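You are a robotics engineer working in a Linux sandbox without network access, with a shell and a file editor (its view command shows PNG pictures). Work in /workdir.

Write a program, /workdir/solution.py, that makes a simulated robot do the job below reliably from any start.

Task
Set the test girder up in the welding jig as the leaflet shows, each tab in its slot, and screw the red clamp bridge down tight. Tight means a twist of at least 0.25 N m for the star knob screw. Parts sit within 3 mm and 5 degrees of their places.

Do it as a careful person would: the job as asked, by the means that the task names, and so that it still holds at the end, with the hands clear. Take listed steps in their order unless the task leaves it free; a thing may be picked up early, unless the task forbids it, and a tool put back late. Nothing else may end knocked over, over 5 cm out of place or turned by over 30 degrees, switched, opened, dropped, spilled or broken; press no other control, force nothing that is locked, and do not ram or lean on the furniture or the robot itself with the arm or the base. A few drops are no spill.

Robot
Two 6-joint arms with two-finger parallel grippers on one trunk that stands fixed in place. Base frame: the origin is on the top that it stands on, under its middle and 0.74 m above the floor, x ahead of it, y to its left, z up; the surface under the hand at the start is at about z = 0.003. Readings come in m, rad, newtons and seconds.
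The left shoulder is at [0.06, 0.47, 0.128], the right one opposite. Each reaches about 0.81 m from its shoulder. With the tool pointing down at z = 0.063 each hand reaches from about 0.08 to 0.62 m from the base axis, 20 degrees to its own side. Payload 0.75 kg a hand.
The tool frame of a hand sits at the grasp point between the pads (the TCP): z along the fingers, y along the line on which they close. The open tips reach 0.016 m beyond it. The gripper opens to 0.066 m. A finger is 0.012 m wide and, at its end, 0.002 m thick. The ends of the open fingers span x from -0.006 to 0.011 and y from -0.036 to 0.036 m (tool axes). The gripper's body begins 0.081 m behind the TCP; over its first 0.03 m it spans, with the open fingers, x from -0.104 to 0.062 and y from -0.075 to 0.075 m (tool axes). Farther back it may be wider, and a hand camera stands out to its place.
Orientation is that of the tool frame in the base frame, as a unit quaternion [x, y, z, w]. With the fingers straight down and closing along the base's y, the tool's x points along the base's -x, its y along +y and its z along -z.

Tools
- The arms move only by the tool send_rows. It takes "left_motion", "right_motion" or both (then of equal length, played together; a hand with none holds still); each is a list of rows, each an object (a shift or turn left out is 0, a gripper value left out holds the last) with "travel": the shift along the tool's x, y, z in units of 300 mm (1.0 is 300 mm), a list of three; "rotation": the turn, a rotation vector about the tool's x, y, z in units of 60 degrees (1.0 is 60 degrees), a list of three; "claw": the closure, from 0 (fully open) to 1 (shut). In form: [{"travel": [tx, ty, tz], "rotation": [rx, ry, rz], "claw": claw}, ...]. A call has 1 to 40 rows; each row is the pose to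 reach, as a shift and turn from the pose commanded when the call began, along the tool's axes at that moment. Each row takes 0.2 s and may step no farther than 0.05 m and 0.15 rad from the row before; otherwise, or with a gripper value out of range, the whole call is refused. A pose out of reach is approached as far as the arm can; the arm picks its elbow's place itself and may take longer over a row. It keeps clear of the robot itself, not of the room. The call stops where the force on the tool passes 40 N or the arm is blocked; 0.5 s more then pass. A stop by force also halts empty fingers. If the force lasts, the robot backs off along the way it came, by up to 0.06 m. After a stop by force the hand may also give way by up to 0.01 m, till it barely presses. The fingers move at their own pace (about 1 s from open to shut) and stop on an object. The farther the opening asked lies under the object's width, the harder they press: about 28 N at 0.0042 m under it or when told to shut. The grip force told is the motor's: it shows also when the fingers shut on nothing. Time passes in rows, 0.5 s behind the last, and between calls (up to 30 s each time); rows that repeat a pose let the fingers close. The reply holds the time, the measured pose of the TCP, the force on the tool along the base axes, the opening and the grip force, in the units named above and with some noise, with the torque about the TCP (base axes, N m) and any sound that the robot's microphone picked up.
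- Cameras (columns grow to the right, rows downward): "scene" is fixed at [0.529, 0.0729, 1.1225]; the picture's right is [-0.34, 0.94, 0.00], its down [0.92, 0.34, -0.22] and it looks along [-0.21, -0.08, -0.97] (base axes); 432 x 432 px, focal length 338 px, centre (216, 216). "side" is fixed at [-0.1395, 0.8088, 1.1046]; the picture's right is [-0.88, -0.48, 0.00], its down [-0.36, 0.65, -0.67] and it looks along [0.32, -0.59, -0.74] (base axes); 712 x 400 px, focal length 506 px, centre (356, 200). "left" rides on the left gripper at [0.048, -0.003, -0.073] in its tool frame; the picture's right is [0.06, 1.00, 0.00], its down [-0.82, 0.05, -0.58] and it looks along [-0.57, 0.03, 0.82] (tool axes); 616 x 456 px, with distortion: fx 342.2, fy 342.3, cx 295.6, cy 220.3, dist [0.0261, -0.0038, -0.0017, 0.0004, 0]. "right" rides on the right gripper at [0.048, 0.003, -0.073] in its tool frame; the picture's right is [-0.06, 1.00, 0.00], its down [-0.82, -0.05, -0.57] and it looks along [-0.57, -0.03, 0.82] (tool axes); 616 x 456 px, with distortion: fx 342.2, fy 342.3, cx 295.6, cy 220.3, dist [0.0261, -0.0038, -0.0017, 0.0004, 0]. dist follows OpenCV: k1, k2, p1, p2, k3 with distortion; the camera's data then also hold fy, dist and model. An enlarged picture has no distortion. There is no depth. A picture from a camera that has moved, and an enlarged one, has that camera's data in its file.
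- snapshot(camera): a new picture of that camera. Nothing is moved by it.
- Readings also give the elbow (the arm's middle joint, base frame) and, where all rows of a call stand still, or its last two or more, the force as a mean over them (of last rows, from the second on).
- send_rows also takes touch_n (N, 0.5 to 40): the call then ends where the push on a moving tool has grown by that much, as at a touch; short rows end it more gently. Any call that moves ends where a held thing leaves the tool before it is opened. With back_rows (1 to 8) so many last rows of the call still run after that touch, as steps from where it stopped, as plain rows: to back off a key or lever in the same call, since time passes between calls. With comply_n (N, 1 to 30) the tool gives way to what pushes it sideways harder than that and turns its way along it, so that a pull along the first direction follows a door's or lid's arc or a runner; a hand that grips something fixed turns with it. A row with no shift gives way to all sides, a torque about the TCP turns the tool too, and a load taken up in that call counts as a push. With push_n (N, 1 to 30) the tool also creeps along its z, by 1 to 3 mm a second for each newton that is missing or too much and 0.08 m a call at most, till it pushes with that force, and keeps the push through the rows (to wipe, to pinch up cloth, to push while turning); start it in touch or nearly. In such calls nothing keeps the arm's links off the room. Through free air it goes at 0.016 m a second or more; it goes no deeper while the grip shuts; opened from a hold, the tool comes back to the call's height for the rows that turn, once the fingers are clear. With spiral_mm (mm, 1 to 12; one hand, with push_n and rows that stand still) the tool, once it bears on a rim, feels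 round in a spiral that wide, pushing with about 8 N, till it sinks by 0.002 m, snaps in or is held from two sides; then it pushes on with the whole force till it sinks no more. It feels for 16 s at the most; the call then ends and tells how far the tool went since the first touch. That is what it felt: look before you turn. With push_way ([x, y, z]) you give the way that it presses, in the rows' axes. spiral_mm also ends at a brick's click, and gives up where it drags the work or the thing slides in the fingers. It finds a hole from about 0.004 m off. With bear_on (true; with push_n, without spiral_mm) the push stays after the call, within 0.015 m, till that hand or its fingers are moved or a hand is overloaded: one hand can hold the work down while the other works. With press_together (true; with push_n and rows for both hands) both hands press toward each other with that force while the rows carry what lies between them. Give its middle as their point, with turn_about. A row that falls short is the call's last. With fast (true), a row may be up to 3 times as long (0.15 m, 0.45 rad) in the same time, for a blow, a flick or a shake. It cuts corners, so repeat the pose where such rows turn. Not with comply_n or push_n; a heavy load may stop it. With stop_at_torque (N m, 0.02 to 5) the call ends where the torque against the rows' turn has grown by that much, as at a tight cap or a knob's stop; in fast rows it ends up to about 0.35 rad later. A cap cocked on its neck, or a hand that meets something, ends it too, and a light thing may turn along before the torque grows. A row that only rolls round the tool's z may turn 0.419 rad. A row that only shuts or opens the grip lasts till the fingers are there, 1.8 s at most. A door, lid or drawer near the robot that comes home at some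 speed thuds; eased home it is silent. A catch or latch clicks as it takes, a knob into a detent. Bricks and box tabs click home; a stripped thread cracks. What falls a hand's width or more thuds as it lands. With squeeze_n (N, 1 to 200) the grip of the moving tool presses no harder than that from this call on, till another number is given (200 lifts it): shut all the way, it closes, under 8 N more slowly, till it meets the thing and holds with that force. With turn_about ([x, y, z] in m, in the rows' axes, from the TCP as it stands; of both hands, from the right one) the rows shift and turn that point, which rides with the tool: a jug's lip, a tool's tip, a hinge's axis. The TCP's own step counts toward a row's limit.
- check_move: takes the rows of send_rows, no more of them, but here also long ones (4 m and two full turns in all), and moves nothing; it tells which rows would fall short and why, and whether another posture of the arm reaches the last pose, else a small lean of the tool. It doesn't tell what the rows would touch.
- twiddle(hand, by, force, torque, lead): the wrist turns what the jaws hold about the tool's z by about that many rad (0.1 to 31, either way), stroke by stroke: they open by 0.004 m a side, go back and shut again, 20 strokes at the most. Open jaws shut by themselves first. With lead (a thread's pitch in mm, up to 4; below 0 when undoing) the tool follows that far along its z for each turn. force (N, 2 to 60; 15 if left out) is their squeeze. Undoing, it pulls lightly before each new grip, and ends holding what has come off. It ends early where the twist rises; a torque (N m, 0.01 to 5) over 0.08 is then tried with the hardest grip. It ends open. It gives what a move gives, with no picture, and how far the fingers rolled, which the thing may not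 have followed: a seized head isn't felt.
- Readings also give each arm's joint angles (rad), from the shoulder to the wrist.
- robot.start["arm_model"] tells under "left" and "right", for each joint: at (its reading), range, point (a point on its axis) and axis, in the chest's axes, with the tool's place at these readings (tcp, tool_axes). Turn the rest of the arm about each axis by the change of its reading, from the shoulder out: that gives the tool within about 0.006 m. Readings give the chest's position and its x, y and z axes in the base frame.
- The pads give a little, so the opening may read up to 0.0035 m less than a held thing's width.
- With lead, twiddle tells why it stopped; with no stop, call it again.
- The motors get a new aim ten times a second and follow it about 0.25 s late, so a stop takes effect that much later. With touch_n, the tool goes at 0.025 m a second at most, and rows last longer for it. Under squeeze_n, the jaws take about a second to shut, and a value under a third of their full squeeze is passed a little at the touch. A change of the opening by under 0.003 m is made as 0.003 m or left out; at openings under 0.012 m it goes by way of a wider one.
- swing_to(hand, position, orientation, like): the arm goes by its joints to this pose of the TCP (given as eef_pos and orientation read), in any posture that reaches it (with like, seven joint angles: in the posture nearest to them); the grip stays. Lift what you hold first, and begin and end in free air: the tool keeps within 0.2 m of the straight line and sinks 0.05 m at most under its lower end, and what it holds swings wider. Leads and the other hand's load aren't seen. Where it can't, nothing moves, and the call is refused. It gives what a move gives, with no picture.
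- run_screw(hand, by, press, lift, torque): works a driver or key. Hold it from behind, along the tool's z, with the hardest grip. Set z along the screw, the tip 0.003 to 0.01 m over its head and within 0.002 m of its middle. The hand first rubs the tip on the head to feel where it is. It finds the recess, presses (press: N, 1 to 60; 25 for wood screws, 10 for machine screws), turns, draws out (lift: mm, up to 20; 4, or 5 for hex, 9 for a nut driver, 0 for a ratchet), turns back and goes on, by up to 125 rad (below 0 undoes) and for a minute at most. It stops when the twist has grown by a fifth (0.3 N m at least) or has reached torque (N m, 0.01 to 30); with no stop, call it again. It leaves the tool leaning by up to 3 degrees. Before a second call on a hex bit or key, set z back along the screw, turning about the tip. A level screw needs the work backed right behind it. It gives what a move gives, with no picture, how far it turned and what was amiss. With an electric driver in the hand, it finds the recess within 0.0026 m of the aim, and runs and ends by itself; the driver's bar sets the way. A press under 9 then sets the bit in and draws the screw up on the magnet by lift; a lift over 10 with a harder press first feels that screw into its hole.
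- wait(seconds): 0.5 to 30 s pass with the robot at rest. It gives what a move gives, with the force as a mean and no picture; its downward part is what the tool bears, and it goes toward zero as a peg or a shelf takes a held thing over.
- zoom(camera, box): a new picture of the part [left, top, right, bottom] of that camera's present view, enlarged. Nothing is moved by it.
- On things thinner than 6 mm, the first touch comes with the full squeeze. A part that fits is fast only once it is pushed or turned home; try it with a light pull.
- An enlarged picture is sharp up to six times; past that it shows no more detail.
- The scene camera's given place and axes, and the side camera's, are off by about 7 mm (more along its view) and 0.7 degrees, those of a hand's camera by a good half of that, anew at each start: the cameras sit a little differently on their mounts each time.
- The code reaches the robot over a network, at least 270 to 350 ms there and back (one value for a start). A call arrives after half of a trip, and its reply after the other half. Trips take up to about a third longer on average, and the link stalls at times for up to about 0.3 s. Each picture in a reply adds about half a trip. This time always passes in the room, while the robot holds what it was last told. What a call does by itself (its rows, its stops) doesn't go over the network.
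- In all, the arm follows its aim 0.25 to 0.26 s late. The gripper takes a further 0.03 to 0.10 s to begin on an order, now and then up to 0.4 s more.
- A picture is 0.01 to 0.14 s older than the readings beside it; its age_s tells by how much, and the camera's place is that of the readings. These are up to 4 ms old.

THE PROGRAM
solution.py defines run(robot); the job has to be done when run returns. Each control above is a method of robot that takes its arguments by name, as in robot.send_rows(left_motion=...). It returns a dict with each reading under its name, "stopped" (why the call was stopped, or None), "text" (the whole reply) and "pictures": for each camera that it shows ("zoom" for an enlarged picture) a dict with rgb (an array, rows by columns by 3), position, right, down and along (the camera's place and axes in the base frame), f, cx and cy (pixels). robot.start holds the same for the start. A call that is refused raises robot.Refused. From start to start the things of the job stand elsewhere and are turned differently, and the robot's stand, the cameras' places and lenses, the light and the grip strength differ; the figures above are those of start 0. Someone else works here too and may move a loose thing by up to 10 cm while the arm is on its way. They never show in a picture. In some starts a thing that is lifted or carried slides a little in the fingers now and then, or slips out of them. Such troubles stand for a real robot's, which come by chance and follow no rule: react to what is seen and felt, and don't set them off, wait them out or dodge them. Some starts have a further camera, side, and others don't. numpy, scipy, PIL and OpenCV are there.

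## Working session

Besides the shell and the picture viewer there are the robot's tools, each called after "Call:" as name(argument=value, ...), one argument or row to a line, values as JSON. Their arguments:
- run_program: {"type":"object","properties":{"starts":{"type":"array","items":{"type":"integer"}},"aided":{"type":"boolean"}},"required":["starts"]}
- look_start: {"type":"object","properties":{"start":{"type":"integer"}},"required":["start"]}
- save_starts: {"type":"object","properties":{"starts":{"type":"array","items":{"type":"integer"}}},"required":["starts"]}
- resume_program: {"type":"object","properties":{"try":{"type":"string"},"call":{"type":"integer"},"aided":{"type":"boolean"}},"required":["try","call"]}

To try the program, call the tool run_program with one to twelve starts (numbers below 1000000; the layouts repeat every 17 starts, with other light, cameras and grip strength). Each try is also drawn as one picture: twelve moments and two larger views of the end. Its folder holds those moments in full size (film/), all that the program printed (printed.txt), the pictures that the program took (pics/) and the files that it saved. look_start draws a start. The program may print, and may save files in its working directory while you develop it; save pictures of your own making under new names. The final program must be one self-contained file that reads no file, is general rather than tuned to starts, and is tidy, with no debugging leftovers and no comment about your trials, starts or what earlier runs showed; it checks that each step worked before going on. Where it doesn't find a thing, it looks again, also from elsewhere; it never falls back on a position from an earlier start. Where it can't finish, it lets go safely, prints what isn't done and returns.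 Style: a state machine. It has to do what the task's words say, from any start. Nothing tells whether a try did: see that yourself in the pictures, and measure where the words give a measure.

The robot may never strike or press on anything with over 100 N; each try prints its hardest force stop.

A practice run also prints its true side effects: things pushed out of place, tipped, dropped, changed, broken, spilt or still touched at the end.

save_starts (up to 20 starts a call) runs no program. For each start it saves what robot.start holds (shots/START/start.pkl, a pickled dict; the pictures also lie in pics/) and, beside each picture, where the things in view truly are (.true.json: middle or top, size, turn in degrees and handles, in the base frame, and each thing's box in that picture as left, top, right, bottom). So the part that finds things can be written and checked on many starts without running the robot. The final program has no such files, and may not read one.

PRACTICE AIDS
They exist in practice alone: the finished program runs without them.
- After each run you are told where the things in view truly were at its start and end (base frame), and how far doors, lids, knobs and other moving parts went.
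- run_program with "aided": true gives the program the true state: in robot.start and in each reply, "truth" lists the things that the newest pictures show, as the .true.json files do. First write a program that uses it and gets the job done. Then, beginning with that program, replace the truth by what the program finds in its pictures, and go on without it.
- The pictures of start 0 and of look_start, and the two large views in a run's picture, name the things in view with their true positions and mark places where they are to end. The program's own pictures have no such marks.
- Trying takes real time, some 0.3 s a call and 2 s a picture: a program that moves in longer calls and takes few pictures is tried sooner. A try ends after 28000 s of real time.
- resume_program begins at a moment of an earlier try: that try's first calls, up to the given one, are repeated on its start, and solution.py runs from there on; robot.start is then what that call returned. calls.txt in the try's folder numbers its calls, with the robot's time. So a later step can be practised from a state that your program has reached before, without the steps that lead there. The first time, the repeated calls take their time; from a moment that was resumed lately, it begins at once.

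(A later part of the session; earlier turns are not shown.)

```bash
cd /workdir; cat src/d_vision.py src/f_world.py
```

```text
from c_models import *  # dev

# ---------------------------------------------------------------- pictures


def tint(paint, rgb):
    """How strongly colours show a paint; only differences and thresholds have a meaning."""
    r, g, b = np.moveaxis(np.asarray(rgb, np.float32), -1, 0)
    top = np.maximum(np.maximum(r, g), b) + 20
    if paint == YELLOW:
        return (np.minimum(r, g) - b) / top
    if paint == GREEN:
        return (g - np.maximum(r, b)) / top * 1.5
    if paint == RED:
        return (r - np.maximum(g, b)) / top
    if paint == WOOD:
        return (r - b) / top
    return -0.4 * np.log(top)


def bearing(vectors):
    return np.arctan2(vectors[:, 1], vectors[:, 0])


def contrast(change):
    grey = change.mean(-1, keepdims=True)
    return np.sqrt(grey[..., 0] ** 2 + 3 * ((change - grey) ** 2).mean(-1))


class View:
    """One picture with its camera; `pose` is the best guess of where that camera was, `cov` its covariance."""

    def __init__(self, picture):
        self.rgb = picture["rgb"].astype(np.float32)
        self.height, self.width = self.rgb.shape[:2]
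        self.focal = np.array([picture["f"], picture.get("fy", picture["f"])])
        self.centre = np.array([picture["cx"], picture["cy"]]) - 0.5
        self.dist = np.array(picture.get("dist", np.zeros(5)), float)
        self.given = pose(picture["position"], axes_from(picture["down"], picture["along"]))
        self.pose, self.cov = self.given, None
        self.smooth = cv2.GaussianBlur(self.rgb, (0, 0), 0.6)
        self.dark = np.percentile(tint(BLACK, self.smooth[::4, ::4]), 25) + 0.3
        self.grain = float(np.median(contrast(np.diff(self.smooth[::4, ::2], axis=1)))) / 2
        self.blind = []

    @property
    def eye(self):
        return self.pose[:3, 3]

    def doubt_at(self, point):
        """The covariance that the doubt about the camera's pose gives to a thing at a point."""
        return repivot(self.cov, self.eye, point)

    def project(self, points):
        p = apply(inv(self.pose), points)
        depth = p[..., 2]
        x, y = np.moveaxis(np.clip(p[..., :2] / np.maximum(depth, 1e-4)[..., None], -2, 2), -1, 0)
        k1, k2, p1, p2, k3 = self.dist
        r2 = x * x + y * y
        gain = 1 + r2 * (k1 + r2 * (k2 + r2 * k3))
        bent = np.stack([x * gain + 2 * p1 * x * y + p2 * (r2 + 2 * x * x),
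                         y * gain + p1 * (r2 + 2 * y * y) + 2 * p2 * x * y], -1)
        return np.where(depth[..., None] > 0.01, bent * self.focal + self.centre, -1e4)

    def on_level(self, pixels, z):
        flat = (np.reshape(pixels, (-1, 1, 2)) - self.centre) / self.focal
        flat = cv2.undistortPoints(flat.astype(float), np.eye(3), self.dist)[:, 0]
        rays = np.column_stack([flat, np.ones(len(flat))]) @ self.pose[:3, :3].T
        return self.eye + rays * ((z - self.eye[2]) / np.minimum(rays[:, 2], -1e-3))[:, None]

    def inside(self, pixels, border=3):
        return ((pixels > border) & (pixels < (self.width - 1 - border, self.height - 1 - border))).all(-1)

    def colours(self, pixels):
        if not pixels.size:
            return np.zeros((0, 3))
        grid = np.atleast_2d(pixels[..., 0]).astype(np.float32), np.atleast_2d(pixels[..., 1]).astype(np.float32)
        out = cv2.remap(self.smooth, *grid, cv2.INTER_LINEAR, borderMode=cv2.BORDER_REPLICATE)
        return out.reshape(pixels.shape[:-1] + (3,))

    def shows(self, paint, rgb):
        """Which of these colours of the picture may be the paint."""
        return tint(paint, rgb) > {PLAIN: -np.inf, YELLOW: 0.33, GREEN: 0.15, BLACK: self.dark}.get(paint, 0.245)

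    def sees(self, points, others=()):
        """Which points are in the picture and not hidden."""
        seen = self.inside(self.project(points))
        for bodies, grown in ((self.blind, 1.5 * MM), (others, -0.25 * MM)):
            for body in bodies:
                seen[seen] = ~body.hides(self.eye, points[seen], grown)
        return seen


def mosaic(whole, tiles, factor):
    """One sharp view from a picture and enlarged parts of it."""
    lens = np.array([[whole["f"], 0, whole["cx"]], [0, whole.get("fy", whole["f"]), whole["cy"]], [0, 0, 1]])
    flat = cv2.undistort(whole["rgb"], lens, np.array(whole.get("dist", np.zeros(5)), float))
    rgb = cv2.resize(flat, None, fx=factor, fy=factor, interpolation=cv2.INTER_CUBIC).astype(np.float32)
    for tile in tiles:
        scale = whole["f"] * factor / tile["f"]
        shift = np.array([whole["cx"], whole["cy"]]) * factor - 0.5 - (np.array([tile["cx"], tile["cy"]]) - 0.5) * scale
        layers = np.dstack([tile["rgb"], np.ones(tile["rgb"].shape[:2])]).astype(np.float32)
        layers = cv2.warpAffine(layers, np.column_stack([np.eye(2) * scale, shift]), rgb.shape[1::-1])
        covered = layers[..., 3] > 0.9
        patch = layers[covered][:, :3] / layers[covered][:, 3:]
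        rgb[covered] = patch * np.median((rgb[covered][::7] + 1) / (patch[::7] + 1), axis=0)
    return View(dict(whole, rgb=rgb, f=lens[0, 0] * factor, fy=lens[1, 1] * factor, cx=whole["cx"] * factor,
                     cy=whole["cy"] * factor, dist=np.zeros(5)))


def edge_rows(view, bodies):
    """Edge samples that face the camera: point, tangent, inward, paint, weight, pitch."""
    rows = []
    for body in bodies:
        s = body.shape.outline(apply(inv(body.pose), view.eye))
        turn = body.pose[:3, :3].T
        rows.append(np.column_stack([apply(body.pose, s[:, :3]), s[:, 3:6] @ turn, s[:, 6:9] @ turn, s[:, 9:]]))
    return np.vstack(rows)


def drawn(view, rows):
    """Where edge samples lie in a picture, their inward normals there, their weights and their lengths."""
    pixels, ahead, within = view.project(rows[:, :3] + np.stack([0 * rows[:, 3:6], rows[:, 3:6], rows[:, 6:9]]) * 1e-5)
    along = (ahead - pixels) / 1e-5
    normal = units(along)[:, ::-1] * (1, -1)
    normal *= np.where(((within - pixels) * normal).sum(1) < 0, -1, 1)[:, None]
    length = np.linalg.norm(along, axis=1) * rows[:, 11]
    return pixels, normal, rows[:, 10] * np.clip(length, 0.3, 6) / 6, length


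class Edges:
    """The visible edge samples of some bodies, and the pictures' steps of colour near each of them."""

    def __init__(self, views, bodies, others):
        parts = []
        for number, view in enumerate(views):
            rows = edge_rows(view, bodies)
            rows = rows[view.sees(rows[:, :3], list(bodies) + list(others))]
            pixels, normal, weight, length = drawn(view, rows)
            pull = ((view.project(rows[:, :3] + np.eye(3)[:, None] * 1e-5) - pixels) * normal).sum(2).T / 1e-5
            parts.append((rows, pixels, normal, weight, length, pull, np.full(len(rows), number)))
        rows, self.pixels, self.normal, self.weight, self.length, self.pull, self.source = map(np.concatenate, zip(*parts))
        self.views, self.points, self.paint = views, rows[:, :3], rows[:, 9]

    def slopes(self, pivot):
        """How far each sample moves across its edge, in pixels, for a nudge about the pivot."""
        return np.hstack([self.pull, np.cross(self.points - pivot, self.pull)])

    def search(self, reach, taken=()):
        """Find the strongest steps within `reach` pixels: their offsets and how well each suits its edge.

        Steps count little where they lie along the edges of other things, as a view's map in `taken` has them.
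        """
        steps = np.arange(-reach - 3, reach + 3.01, 0.5 if reach < 8 else 1.0)
        stride = steps[1] - steps[0]
        line = self.pixels[:, None] + steps[:, None] * self.normal[:, None]
        apart = np.clip(self.length / 3, 0.75, 2)[:, None, None]
        along = self.normal[:, None, ::-1] * (1, -1) * apart
        strips, inside = np.zeros((5, *line.shape[:2], 3), np.float32), np.zeros(line.shape[:2], bool)
        grain = np.zeros((len(line), 1))
        for number in set(self.source):
            rows, view = self.source == number, self.views[number]
            strips[:, rows] = [view.colours(line[rows] + k * along[rows]) for k in range(-2, 3)]
            inside[rows], grain[rows] = view.inside(line[rows], 1), view.grain
        profile = strips.mean(0)
        k = round(1 / stride)
        across = contrast(np.roll(profile, -k, 1) - np.roll(profile, k, 1)) / 2
        lengthwise = contrast(np.tensordot(np.arange(-2, 3) / 10, strips, 1) / apart)
        before, after = np.roll(across, 1, 1), np.roll(across, -1, 1)
        level = 0.4 + 0.9 * grain + 0.018 * profile.mean(2)
        clean = np.maximum(across - 1.5 * lengthwise, 0) ** 2
        quality = clean / (clean + level ** 2) * (0.7 + 0.3 * clean / (clean + 16 * level ** 2))
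        quality *= (across >= before) & (across > after) & (np.abs(steps) <= reach) & inside
        for paint in set(self.paint) - {PLAIN}:
            rows = self.paint == paint
            shade = tint(paint, profile[rows])
            rise = np.roll(shade, -2 * k, 1) - np.roll(shade, 2 * k, 1)
            quality[rows] *= np.clip(0.1 + rise / 0.15, 0.1, 1)
        for number, ways in enumerate(taken):
            rows = self.source == number
            cells = np.rint(line[rows]).astype(int).clip(0, np.array(ways.shape[::-1]) - 1)
            along = np.abs(np.sin(ways[cells[..., 1], cells[..., 0]] - bearing(self.normal[rows])[:, None])) < 0.3
            quality[rows] *= np.where(along, 0.35, 1)
        best = np.argsort(-quality, axis=1)[:, :4 + reach // 5]
        fine = 0.5 * (before - after) / np.minimum(before - 2 * across + after, -1e-6)
        self.offset = np.take_along_axis(steps + np.clip(fine, -0.5, 0.5) * stride, best, 1)
        self.quality = np.take_along_axis(quality, best, 1)

    def match(self, moved, blur):
        """For samples moved across their edges: how well each is borne out, and the offset it is drawn to."""
        fit = self.quality * np.exp(-0.5 * ((self.offset - moved[:, None]) / blur) ** 2)
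        best = fit.argmax(1)[:, None]
        return np.take_along_axis(fit, best, 1)[:, 0], np.take_along_axis(self.offset, best, 1)[:, 0]

    def table(self, rows, reach, blur):
        grid = np.arange(-reach, reach + 1)
        fit = self.quality[rows, :, None] * np.exp(-0.5 * ((self.offset[rows, :, None] - grid) / blur) ** 2)
        return np.pad(fit.max(1) * self.weight[rows, None], ((0, 0), (1, 1))).astype(np.float32)


class Fit:
    """The nudge about `pivot` that lays some bodies on pictures, and its covariance.

    Of the `extent` of edges in sight an `amount` is borne out, which is its `support`; `merit` is a log-likelihood.
    """

    def __init__(self, pivot, cov):
        self.pivot, self.cov, self.step = pivot, cov, np.zeros(6)
        self.support = self.amount = self.extent = self.strain = 0.0
        self.merit = -math.inf

    def moved(self, at):
        return nudged(at, self.step, self.pivot)

    def unmoved(self, at):
        return inv(self.moved(np.eye(4))) @ at


def spread(shift, turn, axes=np.eye(3)):
    """A covariance of nudges from standard deviations in mm and degrees along the given axes."""
    both = np.kron(np.eye(2), axes)
    return both @ np.diag(np.r_[np.ones(3) * shift * MM, np.ones(3) * turn * DEG] ** 2) @ both.T


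def repivot(cov, old, new):
    carry = np.eye(6)
    carry[:3, 3:] = np.cross(np.eye(3), new - old).T
    return carry @ cov @ carry.T


def align(views, bodies, others, pivot, cov, taken=()):
    """Nudge the bodies, as one and within the covariance, until their edges lie on those of the views."""
    fit = Fit(pivot, cov)
    root = np.linalg.cholesky(cov + np.eye(6) * 1e-14)
    guess, reach = np.zeros(6), 0
    for stage, blurs in enumerate([(2.5, 2, 1.5, 1.2, 1), (1.5, 1.2, 1, 1), (1.5, 1.2, 1, 1), (1, 0.8, 0.8, 0.8)]):
        if stage == 1 and reach < 6:
            continue
        edges = Edges(views, [Body(b.shape, fit.moved(b.pose)) for b in bodies], others)
        if len(edges.points) < 8:
            return Fit(pivot, cov)
        slopes = edges.slopes(pivot + fit.step[:3]) @ root
        reach = (int(np.clip(2.7 * np.percentile(np.linalg.norm(slopes, axis=1), 80), 4, 40)), reach, 5, 3)[stage]
        edges.search(reach, taken)
        starts = (scattered_starts(edges, slopes, reach) if stage == 0 else
                  sliding_starts(edges, slopes, guess, reach) if stage == 1 else [guess])
        _, guess, firmness, borne = max((refine(edges, slopes, guess, s, blurs) for s in starts), key=lambda t: t[0])
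        fit.step = root @ guess
    fit.cov = root @ np.linalg.inv(firmness) @ root.T
    fit.amount, fit.extent = float(edges.weight @ borne), float(edges.weight.sum())
    fit.support, fit.strain = fit.amount / fit.extent, norm(guess)
    fit.merit = 2 * (fit.amount - 0.3 * fit.extent) - (guess @ guess + np.linalg.slogdet(firmness)[1]) / 2
    return fit


def promising(edges, slopes, base, pool, reach, blur, most):
    """The best few of a pool of nudges that differ from each other; nudges are in standard deviations."""
    rows = np.random.default_rng(0).permutation(len(slopes))[:350]
    moved = (pool - base).astype(np.float32) @ slopes[rows].T.astype(np.float32)
    cells = np.clip(np.rint(moved).astype(int) + reach + 1, 0, 2 * reach + 2)
    score = edges.table(rows, reach, blur)[np.arange(len(rows)), cells].sum(1) * len(slopes) / len(rows)
    kept = []
    for i in np.argsort((pool ** 2).sum(1) / 2 - score)[:200]:
        if len(kept) < most and (np.abs(cells[kept] - cells[i]).mean(1) > 0.7 * blur).all():
            kept.append(i)
    return pool[kept]


def scattered_starts(edges, slopes, reach):
    rng = np.random.default_rng(0)
    pool = np.vstack([np.zeros(6), rng.normal(size=(300 if reach < 7 else 2500, 6))])
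    for blur, width, most in ((max(1.5, reach / 7), 0.3, 25), (max(1.3, reach / 14), 0.12, 12)):
        pool = promising(edges, slopes, 0, pool, reach, blur, most)
        pool = np.vstack([pool, np.repeat(pool, 40, 0) + rng.normal(size=(40 * len(pool), 6)) * width])
    return promising(edges, slopes, 0, pool, reach, 1.3, 6)


def sliding_starts(edges, slopes, guess, reach):
    """Nudges along each of the ways in which a fit can slide while most of its edges stay where they are."""
    ways = np.linalg.eigh(slopes.T @ (slopes * edges.weight[:, None]))[1].T
    lines = [guess + np.outer(np.r_[-3:-0.2:0.08, 0.25:3:0.08], way) for way in np.vstack([ways, np.eye(6)[:3]])]
    return [guess] + [start for line in lines for start in promising(edges, slopes, guess, line, reach, 1.3, 1)]


def refine(edges, slopes, base, guess, blurs):
    for blur in blurs:
        borne, target = edges.match(slopes @ (guess - base), blur)
        weight = edges.weight * borne / 0.7 ** 2
        firmness = np.eye(6) + slopes.T @ (slopes * weight[:, None])
        guess = np.linalg.solve(firmness, slopes.T @ (weight * (target + slopes @ base)))
    borne, _ = edges.match(slopes @ (guess - base), 1.2)
    return edges.weight @ borne - 0.5 * guess @ guess, guess, firmness, borne


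# ---------------------------------------------------------------- finding things anywhere in a picture
< truncated lines 296-523 >
... def __init__(self, kind, on, local, gates=(), cost=0.0):
        self.kind, self.on, self.local, self.gates, self.cost = kind, on, local, gates, cost

    @property
    def pose(self):
        return self.local if self.on is None else self.on.pose @ self.local


OVER_HOLE, OVER_SLOT = Gate((0, 0, 25), 0.8), Gate((0, 0, 10), 0.6, BOTTOM_FLANGE)


def leaflet_steps(jig):
    """The seats of each step of the leaflet."""
    return [[Seat(DISC, jig, at(*hole), [OVER_HOLE]) for hole in DISC_HOLES],
            [Seat(STUD, jig, at(*STUD_HOLE), [OVER_HOLE])],
            [Seat(BOTTOM_FLANGE, jig, at(), [Gate((0, 0, 20), 1.2)])],
            [Seat(WEB, jig, at(z=6, turn=ALONG), [OVER_SLOT])],
            [Seat(STIFFENER, jig, at(x, y, 6), [Gate((x, 0, 14), 4), Gate((x / 4, 0, 11), 1.5, BOTTOM_FLANGE),
                                                Gate((x / 40, 0, 10), 0.6, BOTTOM_FLANGE)])
             for x, y, *_ in STIFFENER_SLOTS],
            [Seat(END_PLATE, jig, at(x, y, 6), [Gate((0, y / 18, 24), 2.5), OVER_SLOT]) for x, y, *_ in END_SLOTS],
            [Seat(TOP_FLANGE, jig, at(z=66), [Gate((0, 0, 10), 0.6, WEB)])],
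            [Seat(BRIDGE, jig, at(), [Gate((0, 0, 11), 0.7, TOP_FLANGE)])],
            [Seat(SCREW, jig, at(x, y, 94), [Gate((0, 0, 93), 0.8, BRIDGE), Gate((0, 0, 7), 0.8)]) for x, y in INSERTS]]


def slid_to(level, at):
    """A level pose, shifted and turned in its plane to come nearest to another one."""
    return nudged(level, gap(level, at) * (1, 1, 0, 0, 0, 1))


def along_ray(eye, point, size):
    ray = np.r_[unit(point - eye) * size * MM, 0, 0, 0]
    return np.outer(ray, ray)


def levelled(at, eye, middle, height):
    """A fixture's pose slid along the line of sight through its middle to the height, and set level."""
    point = apply(at, middle)
    point = eye + (point - eye) * (height + middle[2] - eye[2]) / (point[2] - eye[2])
    return yawed(point, math.atan2(at[1, 0], at[0, 0])) @ pose(-middle)


class World:
    """The fixtures and the parts. The jig fixes the frame: it is taken to stand level where it was first seen."""

    def __init__(self, feet):
        self.stand = [Body(POLE, np.eye(4))] + feet
        self.jig = self.rack = self.block = self.leaflet = None
        self.parts, self.steps = [], []

    @property
    def fixtures(self):
        return [body for body in (self.jig, self.rack, self.block) if body]

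    def bodies(self, *without):
        known = self.fixtures + [self.leaflet] * bool(self.leaflet) + self.stand + self.parts
        return [body for body in known if body not in without]

    def missing(self, kind):
        return NEEDED[kind] - sum(part.kind is kind for part in self.parts)

    def find_jig(self, view):
        pairs = ring_pairs(view)
        if pairs:
            model, seen = (p[:, :2] @ (1, 1j) for p in (pairs[0], view.on_level(pairs[1], JIG_TOP)))
            turn = np.angle(np.vdot(model - model.mean(), seen - seen.mean()))
            place = seen.mean() - np.exp(1j * turn) * model.mean()
            self.jig = Body(JIG, yawed((place.real, place.imag, JIG_TOP), turn), "jig")
            self.steps = leaflet_steps(self.jig)

    def anchor(self, view, fixture):
        """Correct a view's pose and covariance by a fixture and what sits in it; returns whether that worked."""
        bodies = [fixture] + [p for p in self.parts if p.seat and p.kind is not SCREW and fixture is self.jig]
        fit = align([view], bodies, self.bodies(*bodies), fixture.middle, view.doubt_at(fixture.middle))
        if fit.amount < 12 or fit.support < 0.3:
            return False
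        view.pose = fit.unmoved(view.pose)
        view.cov = repivot(fit.cov, fit.pivot, view.eye)
        return True

    def track(self, views, part, *guesses):
        """Fit a part to views from the likeliest of some guesses.

        Returns whether the views bear it out, or None where they show too little of it.
        """
        others = self.bodies(part)
        taken = [explained(view, others) for view in views]
        guesses = [(at @ spin, cov, odds + 2 * bool(spin[0, 1])) for at, cov, odds in guesses for spin in part.kind.spins]
        fits = [(align(views, [Body(part.shape, at)], others, apply(at, part.kind.spot), cov, taken), at, odds)
                for at, cov, odds in guesses]
        if fits[0][0].extent < 12:
            return None
        fit, at, _ = max(fits, key=lambda entry: entry[0].merit - entry[2])
        if fit.support < 0.38:
            return False
        part.pose, part.cov = fit.moved(at), fit.cov + part.loose(0.15, 0.3)
        if len(views) == 1:
            part.cov += along_ray(views[0].eye, part.spot, 8 * norm(part.spot - views[0].eye))
        return True

    def check_seated(self, views, *kinds):
        """Measure how the seated parts of some kinds lie within their play, and whether a plate has tipped."""
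        for part in [part for kind in kinds for part in self.seated(kind)]:
            square = slid_to(part.seat.pose, part.pose)
            guesses = [part.near(part.wobble(part.pose, 2.5))] * part.leans + part.stands(square)
            if self.track(views, part, *guesses) and angle(part.pose[:3, 2], Z) < 4 * DEG:
                part.pose = slid_to(square, part.pose)

    def find_fixtures(self, view):
        self.block = self.block or self.find_fixture(view, BLOCK, "block", (-110, -40, 26), WOOD, 0.25)
        self.leaflet = self.leaflet or self.find_fixture(view, LEAFLET, "leaflet", (9, -90, 16), BLACK, 0.3, 1.0)
        if not self.rack:
            self.rack = self.find_fixture(view, RACK, "rack", (50, 100, 10), WOOD, 0.15)
            self.parts += [Part(kind, self.rack.pose @ place, None) for kind, place in RACK_PLACES if self.rack]

    def find_missing(self, view, centre=TABLE, radius=TABLE_RADIUS):
        for kind in (BRIDGE, STUD, DISC, SCREW, BOTTOM_FLANGE, TOP_FLANGE, WEB, END_PLATE, STIFFENER):
            if self.missing(kind) and (self.rack or kind.shape.paint != PLAIN):
                self.parts += self.find(view, kind, centre, radius)

    def find_fixture(self, view, shape, name, spot, paint, least, swing=math.pi):
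        spot, others = np.array(spot) * MM, self.bodies()
        rests, best = [(yawed((0, 0, 0), -swing) @ pose(-spot * (1, 1, 0)), 2 * swing)], (least, None)
        for guess in hunt(view, shape, spot, rests, TABLE, TABLE_RADIUS, others, paint, most=6):
            body = Body(shape, guess)
            cov = spread((4, 4, 1), (0.5, 0.5, 2)) + along_ray(view.eye, body.middle, 6)
            fit = align([view], [body], others, body.middle, cov)
            body = Body(shape, levelled(fit.moved(guess), view.eye, spot, 0), name)
            if fit.support > best[0] and fit.amount > 25 and room([body], self.fixtures, 0) > -5 * MM:
                best = (fit.support, body)
        return best[1]

    def sockets(self, kind):
        """The poses of a part that stands in a hole."""
        jig = [self.jig.pose @ at(*hole) for hole in JIG_HOLES]
        block = [[self.block.pose @ at(*hole) for hole in holes] if self.block else []
                 for holes in (BLOCK_HOLES, SCREW_HOLES)]
        if kind not in (DISC, STUD, SCREW):
            return [self.rack.pose @ place for owner, place in RACK_PLACES if owner is kind and self.rack]
        if kind is SCREW:
            return [hole @ at(z=SCREW_STANDS - hole[2, 3] / MM) for hole in block[1]] + [
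                hole @ at(z=SCREW_STANDS - 30) for hole in jig]
        return jig + block[0]

    def berths(self, part, toward, least=20 * MM):
        """Free places where a part can wait on its way toward a point, the cheapest first."""
        kind, seats = part.kind, []
        if kind in (DISC, STUD):
            seats += [Seat(kind, self.jig, at(*hole), [OVER_HOLE]) for hole in JIG_HOLES]
            seats += [Seat(kind, self.block, at(*hole), [OVER_HOLE]) for hole in BLOCK_HOLES if self.block]
        elif kind is SCREW and self.block:
            seats += [Seat(kind, self.block, at(x, y, SCREW_STANDS), [Gate((0, 0, 44), 0.8)]) for x, y, _ in SCREW_HOLES]
        elif kind is BRIDGE and self.block:
            seats += [Seat(kind, self.block, at(x, y, z, ALONG), cost=1.5) for x, z in ((-5, 46), (-170, 26))
                      for y in (-60, -90)]
        elif self.rack:
            places = [place for owner, place in RACK_PLACES if owner is kind]
            places += [at(159, y, 10, ALONG) for y in (-45, 45) if kind is STIFFENER]
            seats += [Seat(kind, self.rack, place, [Gate((0, 0, 20), 0.6)]) for place in places]
        others = [other for other in self.parts if other is not part]
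        seats = [seat for seat in seats if all(Body(kind.shape, seat.pose).distance(o, 5 * MM) > 4 * MM for o in others)]
        rng, obstacles, spots = np.random.default_rng(len(part.failures)), self.bodies(part), []
        rests = [rest for rest, _ in kind.rests if kind is BRIDGE or len(kind.rests) == 1 or abs(rest[2, 2]) < 0.9][:2]
        for _ in range(600):
            place = (rng.uniform(0.1, 0.5), rng.uniform(-0.42, 0.42) * rng.choice((0.3, 1)), 0)
            spot = yawed(place, rng.uniform(0, 2 * math.pi)) @ rests[rng.integers(3) // 2 % len(rests)]
            if len(spots) < 60 and room([Body(kind.shape, shifted(spot, Z * 20 * MM))], obstacles, 19 * MM) > 18 * MM \
                    and all(Body(kind.shape, spot).distance(o, 19 * MM) > 18 * MM for o in obstacles):
                spots.append(Seat(kind, None, spot, cost=1.5))
        for seat in seats + spots:
            seat.cost += norm(seat.pose[:3, 3] - toward) + norm(seat.pose[:3, 3] - part.place)
        return sorted((seat for seat in seats + spots if norm(seat.pose[:3, 3] - part.place) >= least),
                      key=lambda seat: seat.cost)

    def open_seats(self):
        """The empty seats of the leaflet's first step that is not done."""
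        taken = [part.seat for part in self.parts]
        return next(filter(None, ([seat for seat in step if seat not in taken] for step in self.steps)), [])

    def seated(self, kind):
        return [part for part in self.parts if part.seat and part.kind is kind]

    def guided(self, seat, guide):
        """A seat's pose, moved as far as the seated part of the guiding kind is off its own seat."""
        for part in self.seated(guide):
            return slid_to(seat.pose, slid_to(part.seat.pose, part.pose) @ inv(part.seat.pose) @ seat.pose)
        return seat.pose

    def claim(self, part):
        """Count a part as seated if it sits in an open seat; a plate may be tipped there."""
        for seat in self.open_seats():
            if seat.kind is part.kind and not part.seat:
                home = self.guided(seat, seat.gates[-1].guide)
                at = part.twin_near(home)
                step = gap(np.eye(4), inv(home) @ at)
                tipped_over = part.kind in UPRIGHT_PLATES and 4 * DEG < abs(step[3]) < 16 * DEG
                if norm(step[:2]) < 2.3 * MM and abs(step[2]) < 2.3 * MM and norm(step[3 + tipped_over:]) < 4.2 * DEG:
                    part.seat, part.pose = seat, at if tipped_over else slid_to(home, at)
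        return bool(part.seat)

    def settle(self, part, eye):
        """Slide a part along the line of sight until it lies on whatever is under it."""
        ray = (eye - part.spot) / (eye[2] - part.spot[2])
        part.pose = shifted(part.pose, -ray * part.bottom)
        for _ in range(40):
            if room([part], self.fixtures, 0) > -3.5 * MM:
                break
            part.pose = shifted(part.pose, ray * 2 * MM)

    def find(self, view, kind, centre=TABLE, radius=TABLE_RADIUS, most=None):
        """Parts of a kind that a view shows near a place and that are not known yet, the surest first."""
        others, most = self.bodies(), most or self.missing(kind)
        near = view.eye[2] < 0.6
        guesses = [(guess, False) for guess in hunt(
            view, kind.shape, kind.spot, kind.rests, centre, radius, others,
            levels=(0, 0.028) if near else (0,), most=9 + 3 * most)]
        guesses = [entry for entry in guesses if abs(entry[0][1, 3]) < TABLE_SIDE]
        taken = explained(view, others)
        for socket in self.sockets(kind):
            colours = view.colours(view.project(apply(socket, kind.shape.filling)))
            if norm((socket[:3, 3] - centre)[:2]) < radius and view.shows(kind.shape.paint, colours).mean() > 0.35:
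                guesses += [(socket @ spin, True) for spin in kind.spins]
        scored = []
        for guess, standing in guesses:
            part = Part(kind, guess, None)
            cov = part.loose(2, 4 if kind is SCREW else 1) if standing else part.loose(3, (5, 5, 7))
            cov += along_ray(view.eye, part.spot, 0 if standing else 10)
            fit = align([view], [part], others, part.spot, cov)
            part.pose, part.cov = fit.moved(guess), cov
            usual = standing or guess[2, 2] * kind.rests[0][0][2, 2] > 0.9
            scored.append((credit(view, part, others, taken) * (1 + 0.1 * usual - 0.02 * fit.strain), part, standing))
        found = []
        for merit, part, standing in sorted(scored, key=lambda entry: -entry[0]):
            sight = unit(part.spot - view.eye)
            rivals = [p for p in found + self.parts if norm(np.cross(sight, p.spot - view.eye)) < 16 * MM]
            if merit > SURE and not rivals and len(found) < most and all(part.distance(p, 0) > -4 * MM for p in found):
                if not standing and not near:
                    self.settle(part, view.eye)
                part.merit = merit  # dev
                found.append(part)
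        return found

    def review(self, view, part):
        """Find a part again in a near view, and correct its neighbours; returns whether it is there."""
        resting = spread((2, 2, 0.7), (1.5, 1.5, 3))
        for other in self.parts:
            if other is not part and not other.seat and other.distance(part, 0.08) < 0.08:
                self.follow(view, other, other.near(resting if other.shape.paint == PLAIN else other.loose(2, 3)))
        if part.shape.paint == PLAIN and self.follow(view, part, part.near(resting), part.near(part.loose(3, 4), 5)):
            return True
        self.parts.remove(part)
        found = self.find(view, part.kind, part.spot, 0.03, 1) or self.find(view, part.kind, part.spot, 0.15, 1)
        self.parts.append(part)
        if found:
            part.pose, part.cov = found[0].pose, found[0].cov
            self.follow(view, part, part.near(part.cov))
        return bool(found)

    def follow(self, view, part, *guesses):
        """Track a loose part; where it lies on the bare table, that tells how far off it is."""
        seen = self.track([view], part, *guesses)
        if seen and abs(part.bottom) < 7 * MM and all(part.distance(body, 3 * MM) == 3 * MM for body in self.fixtures):
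            self.settle(part, view.eye)
        return seen
```

```bash
cd /workdir; sed -n 292,460p src/d_vision.py; sed -n 1,68p src/f_world.py
```

```text
    return edges.weight @ borne - 0.5 * guess @ guess, guess, firmness, borne


# ---------------------------------------------------------------- finding things anywhere in a picture

def overall(borne, weight, paint):
    """The mean support of edge samples, which is high only where both plain and painted ones are borne out."""
    groups = np.column_stack([paint == PLAIN, paint != PLAIN]) * weight[:, None]
    sums = groups.sum(0) + 1e-9
    return np.exp(np.log(borne @ (groups / sums) + 0.01) @ (sums / sums.sum()))


class Chart:
    """For each paint and each of 16 directions, a coarse map of how well the picture shows such an edge."""

    RIM = 160

    def __init__(self, view, shrink):
        self.shrink = min(1.0, shrink)
        small = cv2.resize(view.rgb, None, fx=self.shrink, fy=self.shrink, interpolation=cv2.INTER_AREA)
        self.rgb = cv2.GaussianBlur(small, (0, 0), 0.6)

    def cells(self, pixels):
        return np.rint((pixels + 0.5) * self.shrink - 0.5).astype(int)

    def layers(self, paint):
        if paint == PLAIN:
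            down, right = np.gradient(self.rgb, axis=(0, 1))
            strongest = (down ** 2 + right ** 2).argmax(2)[..., None]
            down, right = (np.take_along_axis(part, strongest, 2)[..., 0] for part in (down, right))
            level = 2.5 + 0.04 * self.rgb.mean(2)
        else:
            down, right = np.gradient(tint(paint, self.rgb))
            level = 0.04
        size = np.hypot(down, right) + 1e-9
        strength = size ** 2 / (size ** 2 + level ** 2) * 255
        out = []
        for way in np.arange(16) * math.pi / 8:
            facing = (right * math.cos(way) + down * math.sin(way)) / size
            layer = (strength * (facing if paint == PLAIN else np.maximum(facing, 0)) ** 8).astype(np.uint8)
            out.append(np.pad(cv2.GaussianBlur(layer, (0, 0), 0.7), self.RIM))
        return out


def hunt(view, shape, spot, rests, centre, radius, others, paint=None, levels=(0.0,), most=12):
    """The likeliest poses of a shape that lies within the radius of a place, the best first."""
    step = float(np.clip(shape.radius / 38, 2 * MM, 4.5 * MM))
    distance = norm(view.eye - centre)
    chart = Chart(view, distance / view.focal[0] / step)
    paints = sorted(set(shape.samples[:, 15]) | {PLAIN} | {flank[4] for flank in shape.flanks})
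    maps = np.array([chart.layers(p) for p in paints])
    strides = np.array(maps.strides)
    allowed = cv2.dilate(view.shows(shape.paint if paint is None else paint, chart.rgb).astype(np.uint8), np.ones((3, 3)))
    pixels = (np.argwhere(allowed)[:, ::-1] + 0.5) / chart.shrink - 0.5
    found = []
    for (rest, period), level in itertools.product(rests if len(pixels) else (), levels):
        places = view.on_level(pixels, level + apply(rest, spot)[2])
        places = places[(np.linalg.norm((places - centre)[:, :2], axis=1) < radius) & (np.abs(places[:, 0] - 0.33) < 0.45)]
        places = places[view.sees(places, others)]
        side = distance * min(1 / 9, 3 * step / np.ptp(shape.hull @ rest[2, :3]))
        patches = np.unique(np.floor(places[:, :2] / side), axis=0, return_inverse=True)[1].ravel()
        for patch in range(patches.max() + 1 if len(places) else 0):
            group = places[patches == patch]
            middle = group.mean(0)
            cells = (chart.cells(view.project(group)) + chart.RIM) @ strides[:1:-1]
            for yaw in np.arange(0, max(period, 1e-3), min(20 * DEG, 2.2 * step / shape.radius)):
                body = Body(shape, yawed((middle[0], middle[1], level), yaw) @ rest)
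                rows = edge_rows(view, [body])
                rows = rows[::len(rows) // 90 + 1]
                rows = rows[~body.hides(view.eye, rows[:, :3])]
                where, normal, weight, _ = drawn(view, rows)
                reach = np.rint((where - view.project(middle)) * chart.shrink).clip(1 - chart.RIM, chart.RIM - 1)
                way = np.rint(bearing(normal) * 8 / math.pi) % 16
                offsets = np.column_stack([np.searchsorted(paints, rows[:, 9]), way, reach[:, ::-1]]) @ strides
                score = overall(maps.ravel()[cells[:, None] + offsets.astype(int)], weight, rows[:, 9]) / 255
                for _ in range(2):
                    best = score.argmax()
                    found.append((score[best], shifted(body.pose, group[best] - middle)))
                    score[np.linalg.norm(group - group[best], axis=1) < 25 * MM] = 0
    kept = []
    for score, guess in sorted(found, key=lambda entry: -entry[0]):
        if len(kept) == most or score < 0.05:
            break
        place = apply(guess, spot)
        near = [k for k in kept if norm((apply(k, spot) - place)[:2]) < max(20 * MM, shape.radius / 5)]
        if len(near) < 3 and all(np.abs(k[:3, :3] - guess[:3, :3]).max() > 0.3 for k in near):
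            kept.append(guess)
    return kept


def explained(view, bodies):
    """A map with the bearings of the known bodies' edges on their pixels, and no number elsewhere."""
    ways = np.full((view.height, view.width), np.nan, np.float32)
    edges = Edges([view], [body for body in bodies if len(body.shape.samples)], [])
    along = edges.normal[:, ::-1] * (1, -1) * edges.length[:, None] / 2
    for a, b, way in zip(*np.rint([edges.pixels - along, edges.pixels + along]).astype(int), bearing(edges.normal)):
        cv2.line(ways, a, b, way, 3)
    return ways


def credit(view, body, others, taken):
    """How well a view bears a body out, from 0 to 1, by its colour and by edges that are not taken by others."""
    edges = Edges([view], [body], others)
    if len(edges.points) < 8:
        return 0.0
    edges.search(3)
    borne = edges.match(np.zeros(len(edges.points)), 1.2)[0]
    weight = edges.weight * np.where(np.isnan(taken[tuple(np.rint(edges.pixels).astype(int).T[::-1])]), 1, 0.1)
    whole = drawn(view, edge_rows(view, [body]))[2].sum()
    merit = overall(borne, weight, edges.paint) * min(1.0, weight.sum() / (0.45 * whole))
    filling = apply(body.pose, body.shape.filling)
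    colours = view.colours(view.project(filling[view.sees(filling, others)]))
    if body.shape.paint != PLAIN:
        return merit * min(1.0, view.shows(body.shape.paint, colours).mean() / 0.6) if colours.size else 0
    doubled = np.exp(2j * bearing(edges.normal))
    crosswise = weight * ((doubled / (weight @ doubled)).real < 0)
    return min(merit, 1.3 * (crosswise @ borne) / (crosswise.sum() + 1))


def ring_pairs(view, jig=None):
    """The jig's coloured rings in its own frame and their pixels, by their pattern; a rough pose narrows the search."""
    model = np.array(DISC_HOLES + INSERTS + [STUD_HOLE]) @ (1, 1j) * MM
    pixels, green = [], []
    for paint in (YELLOW, GREEN):
        outlines, _ = cv2.findContours(view.shows(paint, view.smooth).astype(np.uint8), cv2.RETR_EXTERNAL,
                                       cv2.CHAIN_APPROX_NONE)
        for outline in outlines:
            outline = outline[:, 0].astype(float)
            size = np.ptp(view.on_level(outline, JIG_TOP)[:, :2], axis=0)
            if size.min() > 11 * MM and size.max() < 36 * MM:
                pixels.append((outline.min(0) + outline.max(0)) / 2)
                green.append(paint == GREEN)
    if len(pixels) < 5:
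        return None
    pixels = np.array(pixels)
    seen = view.on_level(pixels, JIG_TOP)[:, :2] @ (1, 1j)
    unlike = np.array(green) != (np.arange(9) == 8)[:, None]
    best = (0, None)
    for a, b in itertools.combinations(range(9), 2):
        turn = (seen[None] - seen[:, None]) / (model[b] - model[a])
        fair = (np.abs(np.abs(turn) - 1) < (0.06 if jig is None else 0.25)) & ~unlike[a][:, None] & ~unlike[b]
        if jig is not None:
            fair &= np.abs(np.angle(turn / (jig[0, 0] + 1j * jig[1, 0]))) < 40 * DEG
        for i, j in np.argwhere(fair):
            miss = np.abs((seen[i] + turn[i, j] * (model - model[a]))[:, None] - seen) + unlike
            score = np.exp(-(miss.min(1) / ((5 if jig is None else 12) * MM)) ** 2)
            if score.sum() > best[0]:
                best = (score.sum(), score > 0.1, miss.argmin(1))
    if best[0] < 5:
        return None
    _, good, match = best
    return np.column_stack([model.real, model.imag, np.zeros(9)])[good], pixels[match[good]]


def fit_points(view, points, pixels, pivot, cov):
    """The nudge, within the covariance, that lays points on their pixels."""
    fit = Fit(pivot, cov)

    def miss(step):
        return (view.project(apply(nudged(np.eye(4), step, pivot), points)) - pixels).ravel() / 1.5

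    for _ in range(8):
        error = miss(fit.step)
        slopes = np.column_stack([(miss(fit.step + 1e-6 * axis) - error) / 1e-6 for axis in np.eye(6)])
        fit.cov = np.linalg.inv(np.linalg.inv(cov) + slopes.T @ slopes)
        fit.step = fit.cov @ slopes.T @ (slopes @ fit.step - error)
    return fit
from e_arm import *  # dev

# ---------------------------------------------------------------- what is known of the table

NEEDED = {DISC: 6, STUD: 1, BOTTOM_FLANGE: 1, WEB: 1, STIFFENER: 4, END_PLATE: 2, TOP_FLANGE: 1, BRIDGE: 1, SCREW: 2}
TABLE, TABLE_RADIUS, TABLE_SIDE = np.array([0.3, 0.0, 0.0]), 0.85, 0.64
UPRIGHT_PLATES = (WEB, STIFFENER, END_PLATE)
SURE = 0.4
SCREW_STANDS = 103


class Part(Body):
    """A part with the covariance of its pose; `seat` is its place in the jig once it sits there."""

    def __init__(self, kind, at, cov):
        super().__init__(kind.shape, at, kind.name)
        self.kind, self.cov, self.seat, self.failures = kind, cov, None, []

    @property
    def spot(self):
        return apply(self.pose, self.kind.spot)

    def twin_near(self, at):
        return self.kind.twin_near(self.pose, at)

    def spinless(self, cov):
        """A covariance without the turn that leaves a round part as it is, but for that of its lobes."""
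        axis = np.r_[0, 0, 0, self.pose[:3, 2]] * self.kind.round
        keep = np.eye(6) - np.outer(axis, axis)
        return keep @ cov @ keep + np.outer(axis, axis) * (self.kind.spin / 2) ** 2

    def loose(self, shift, turn):
        return self.spinless(spread(shift, turn))

    def near(self, cov, odds=0):
        """A guess at its pose: a pose, a covariance about the spot and the logarithm of the odds against it."""
        return self.pose, cov, odds

    def wobble(self, at, lean=0.0):
        """The covariance, about the spot, of the play that the part has in its seat."""
        lean = lean or (0.8 if self.kind in UPRIGHT_PLATES else 0.1)
        play = spread((0.6, 0.6, 0.15), (lean, lean / 3, 0.4), at[:3, :3])
        return self.spinless(repivot(play, at[:3, 3], apply(at, self.kind.spot)))

    def stands(self, at):
        """Guesses at how it stands in a seat: squarely, or, for a plate, tipped to either side."""
        tips = [at @ pose(turn=tipped(X, lean)) for lean in (-10, 10) if self.kind in UPRIGHT_PLATES]
        return [(at, self.wobble(at), 0)] + [(tip, self.wobble(tip, 2.5), 6) for tip in tips]

    @property
    def leans(self):
        return bool(self.seat) and angle(self.pose[:3, 2], Z) > 1 * DEG


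class Gate:
    """A shift from a seat at which a part is lined up to within `play`; a seated part may `guide` it."""

    def __init__(self, shift, play, guide=None):
        self.shift, self.play, self.guide = np.array(shift, float) * MM, play * MM, guide


class Seat:
    """A place for a part on a body, or on the table, with the gates on the way in."""

    def __init__(self, kind, on, local, gates=(), cost=0.0):
        self.kind, self.on, self.local, self.gates, self.cost = kind, on, local, gates, cost

    @property
```

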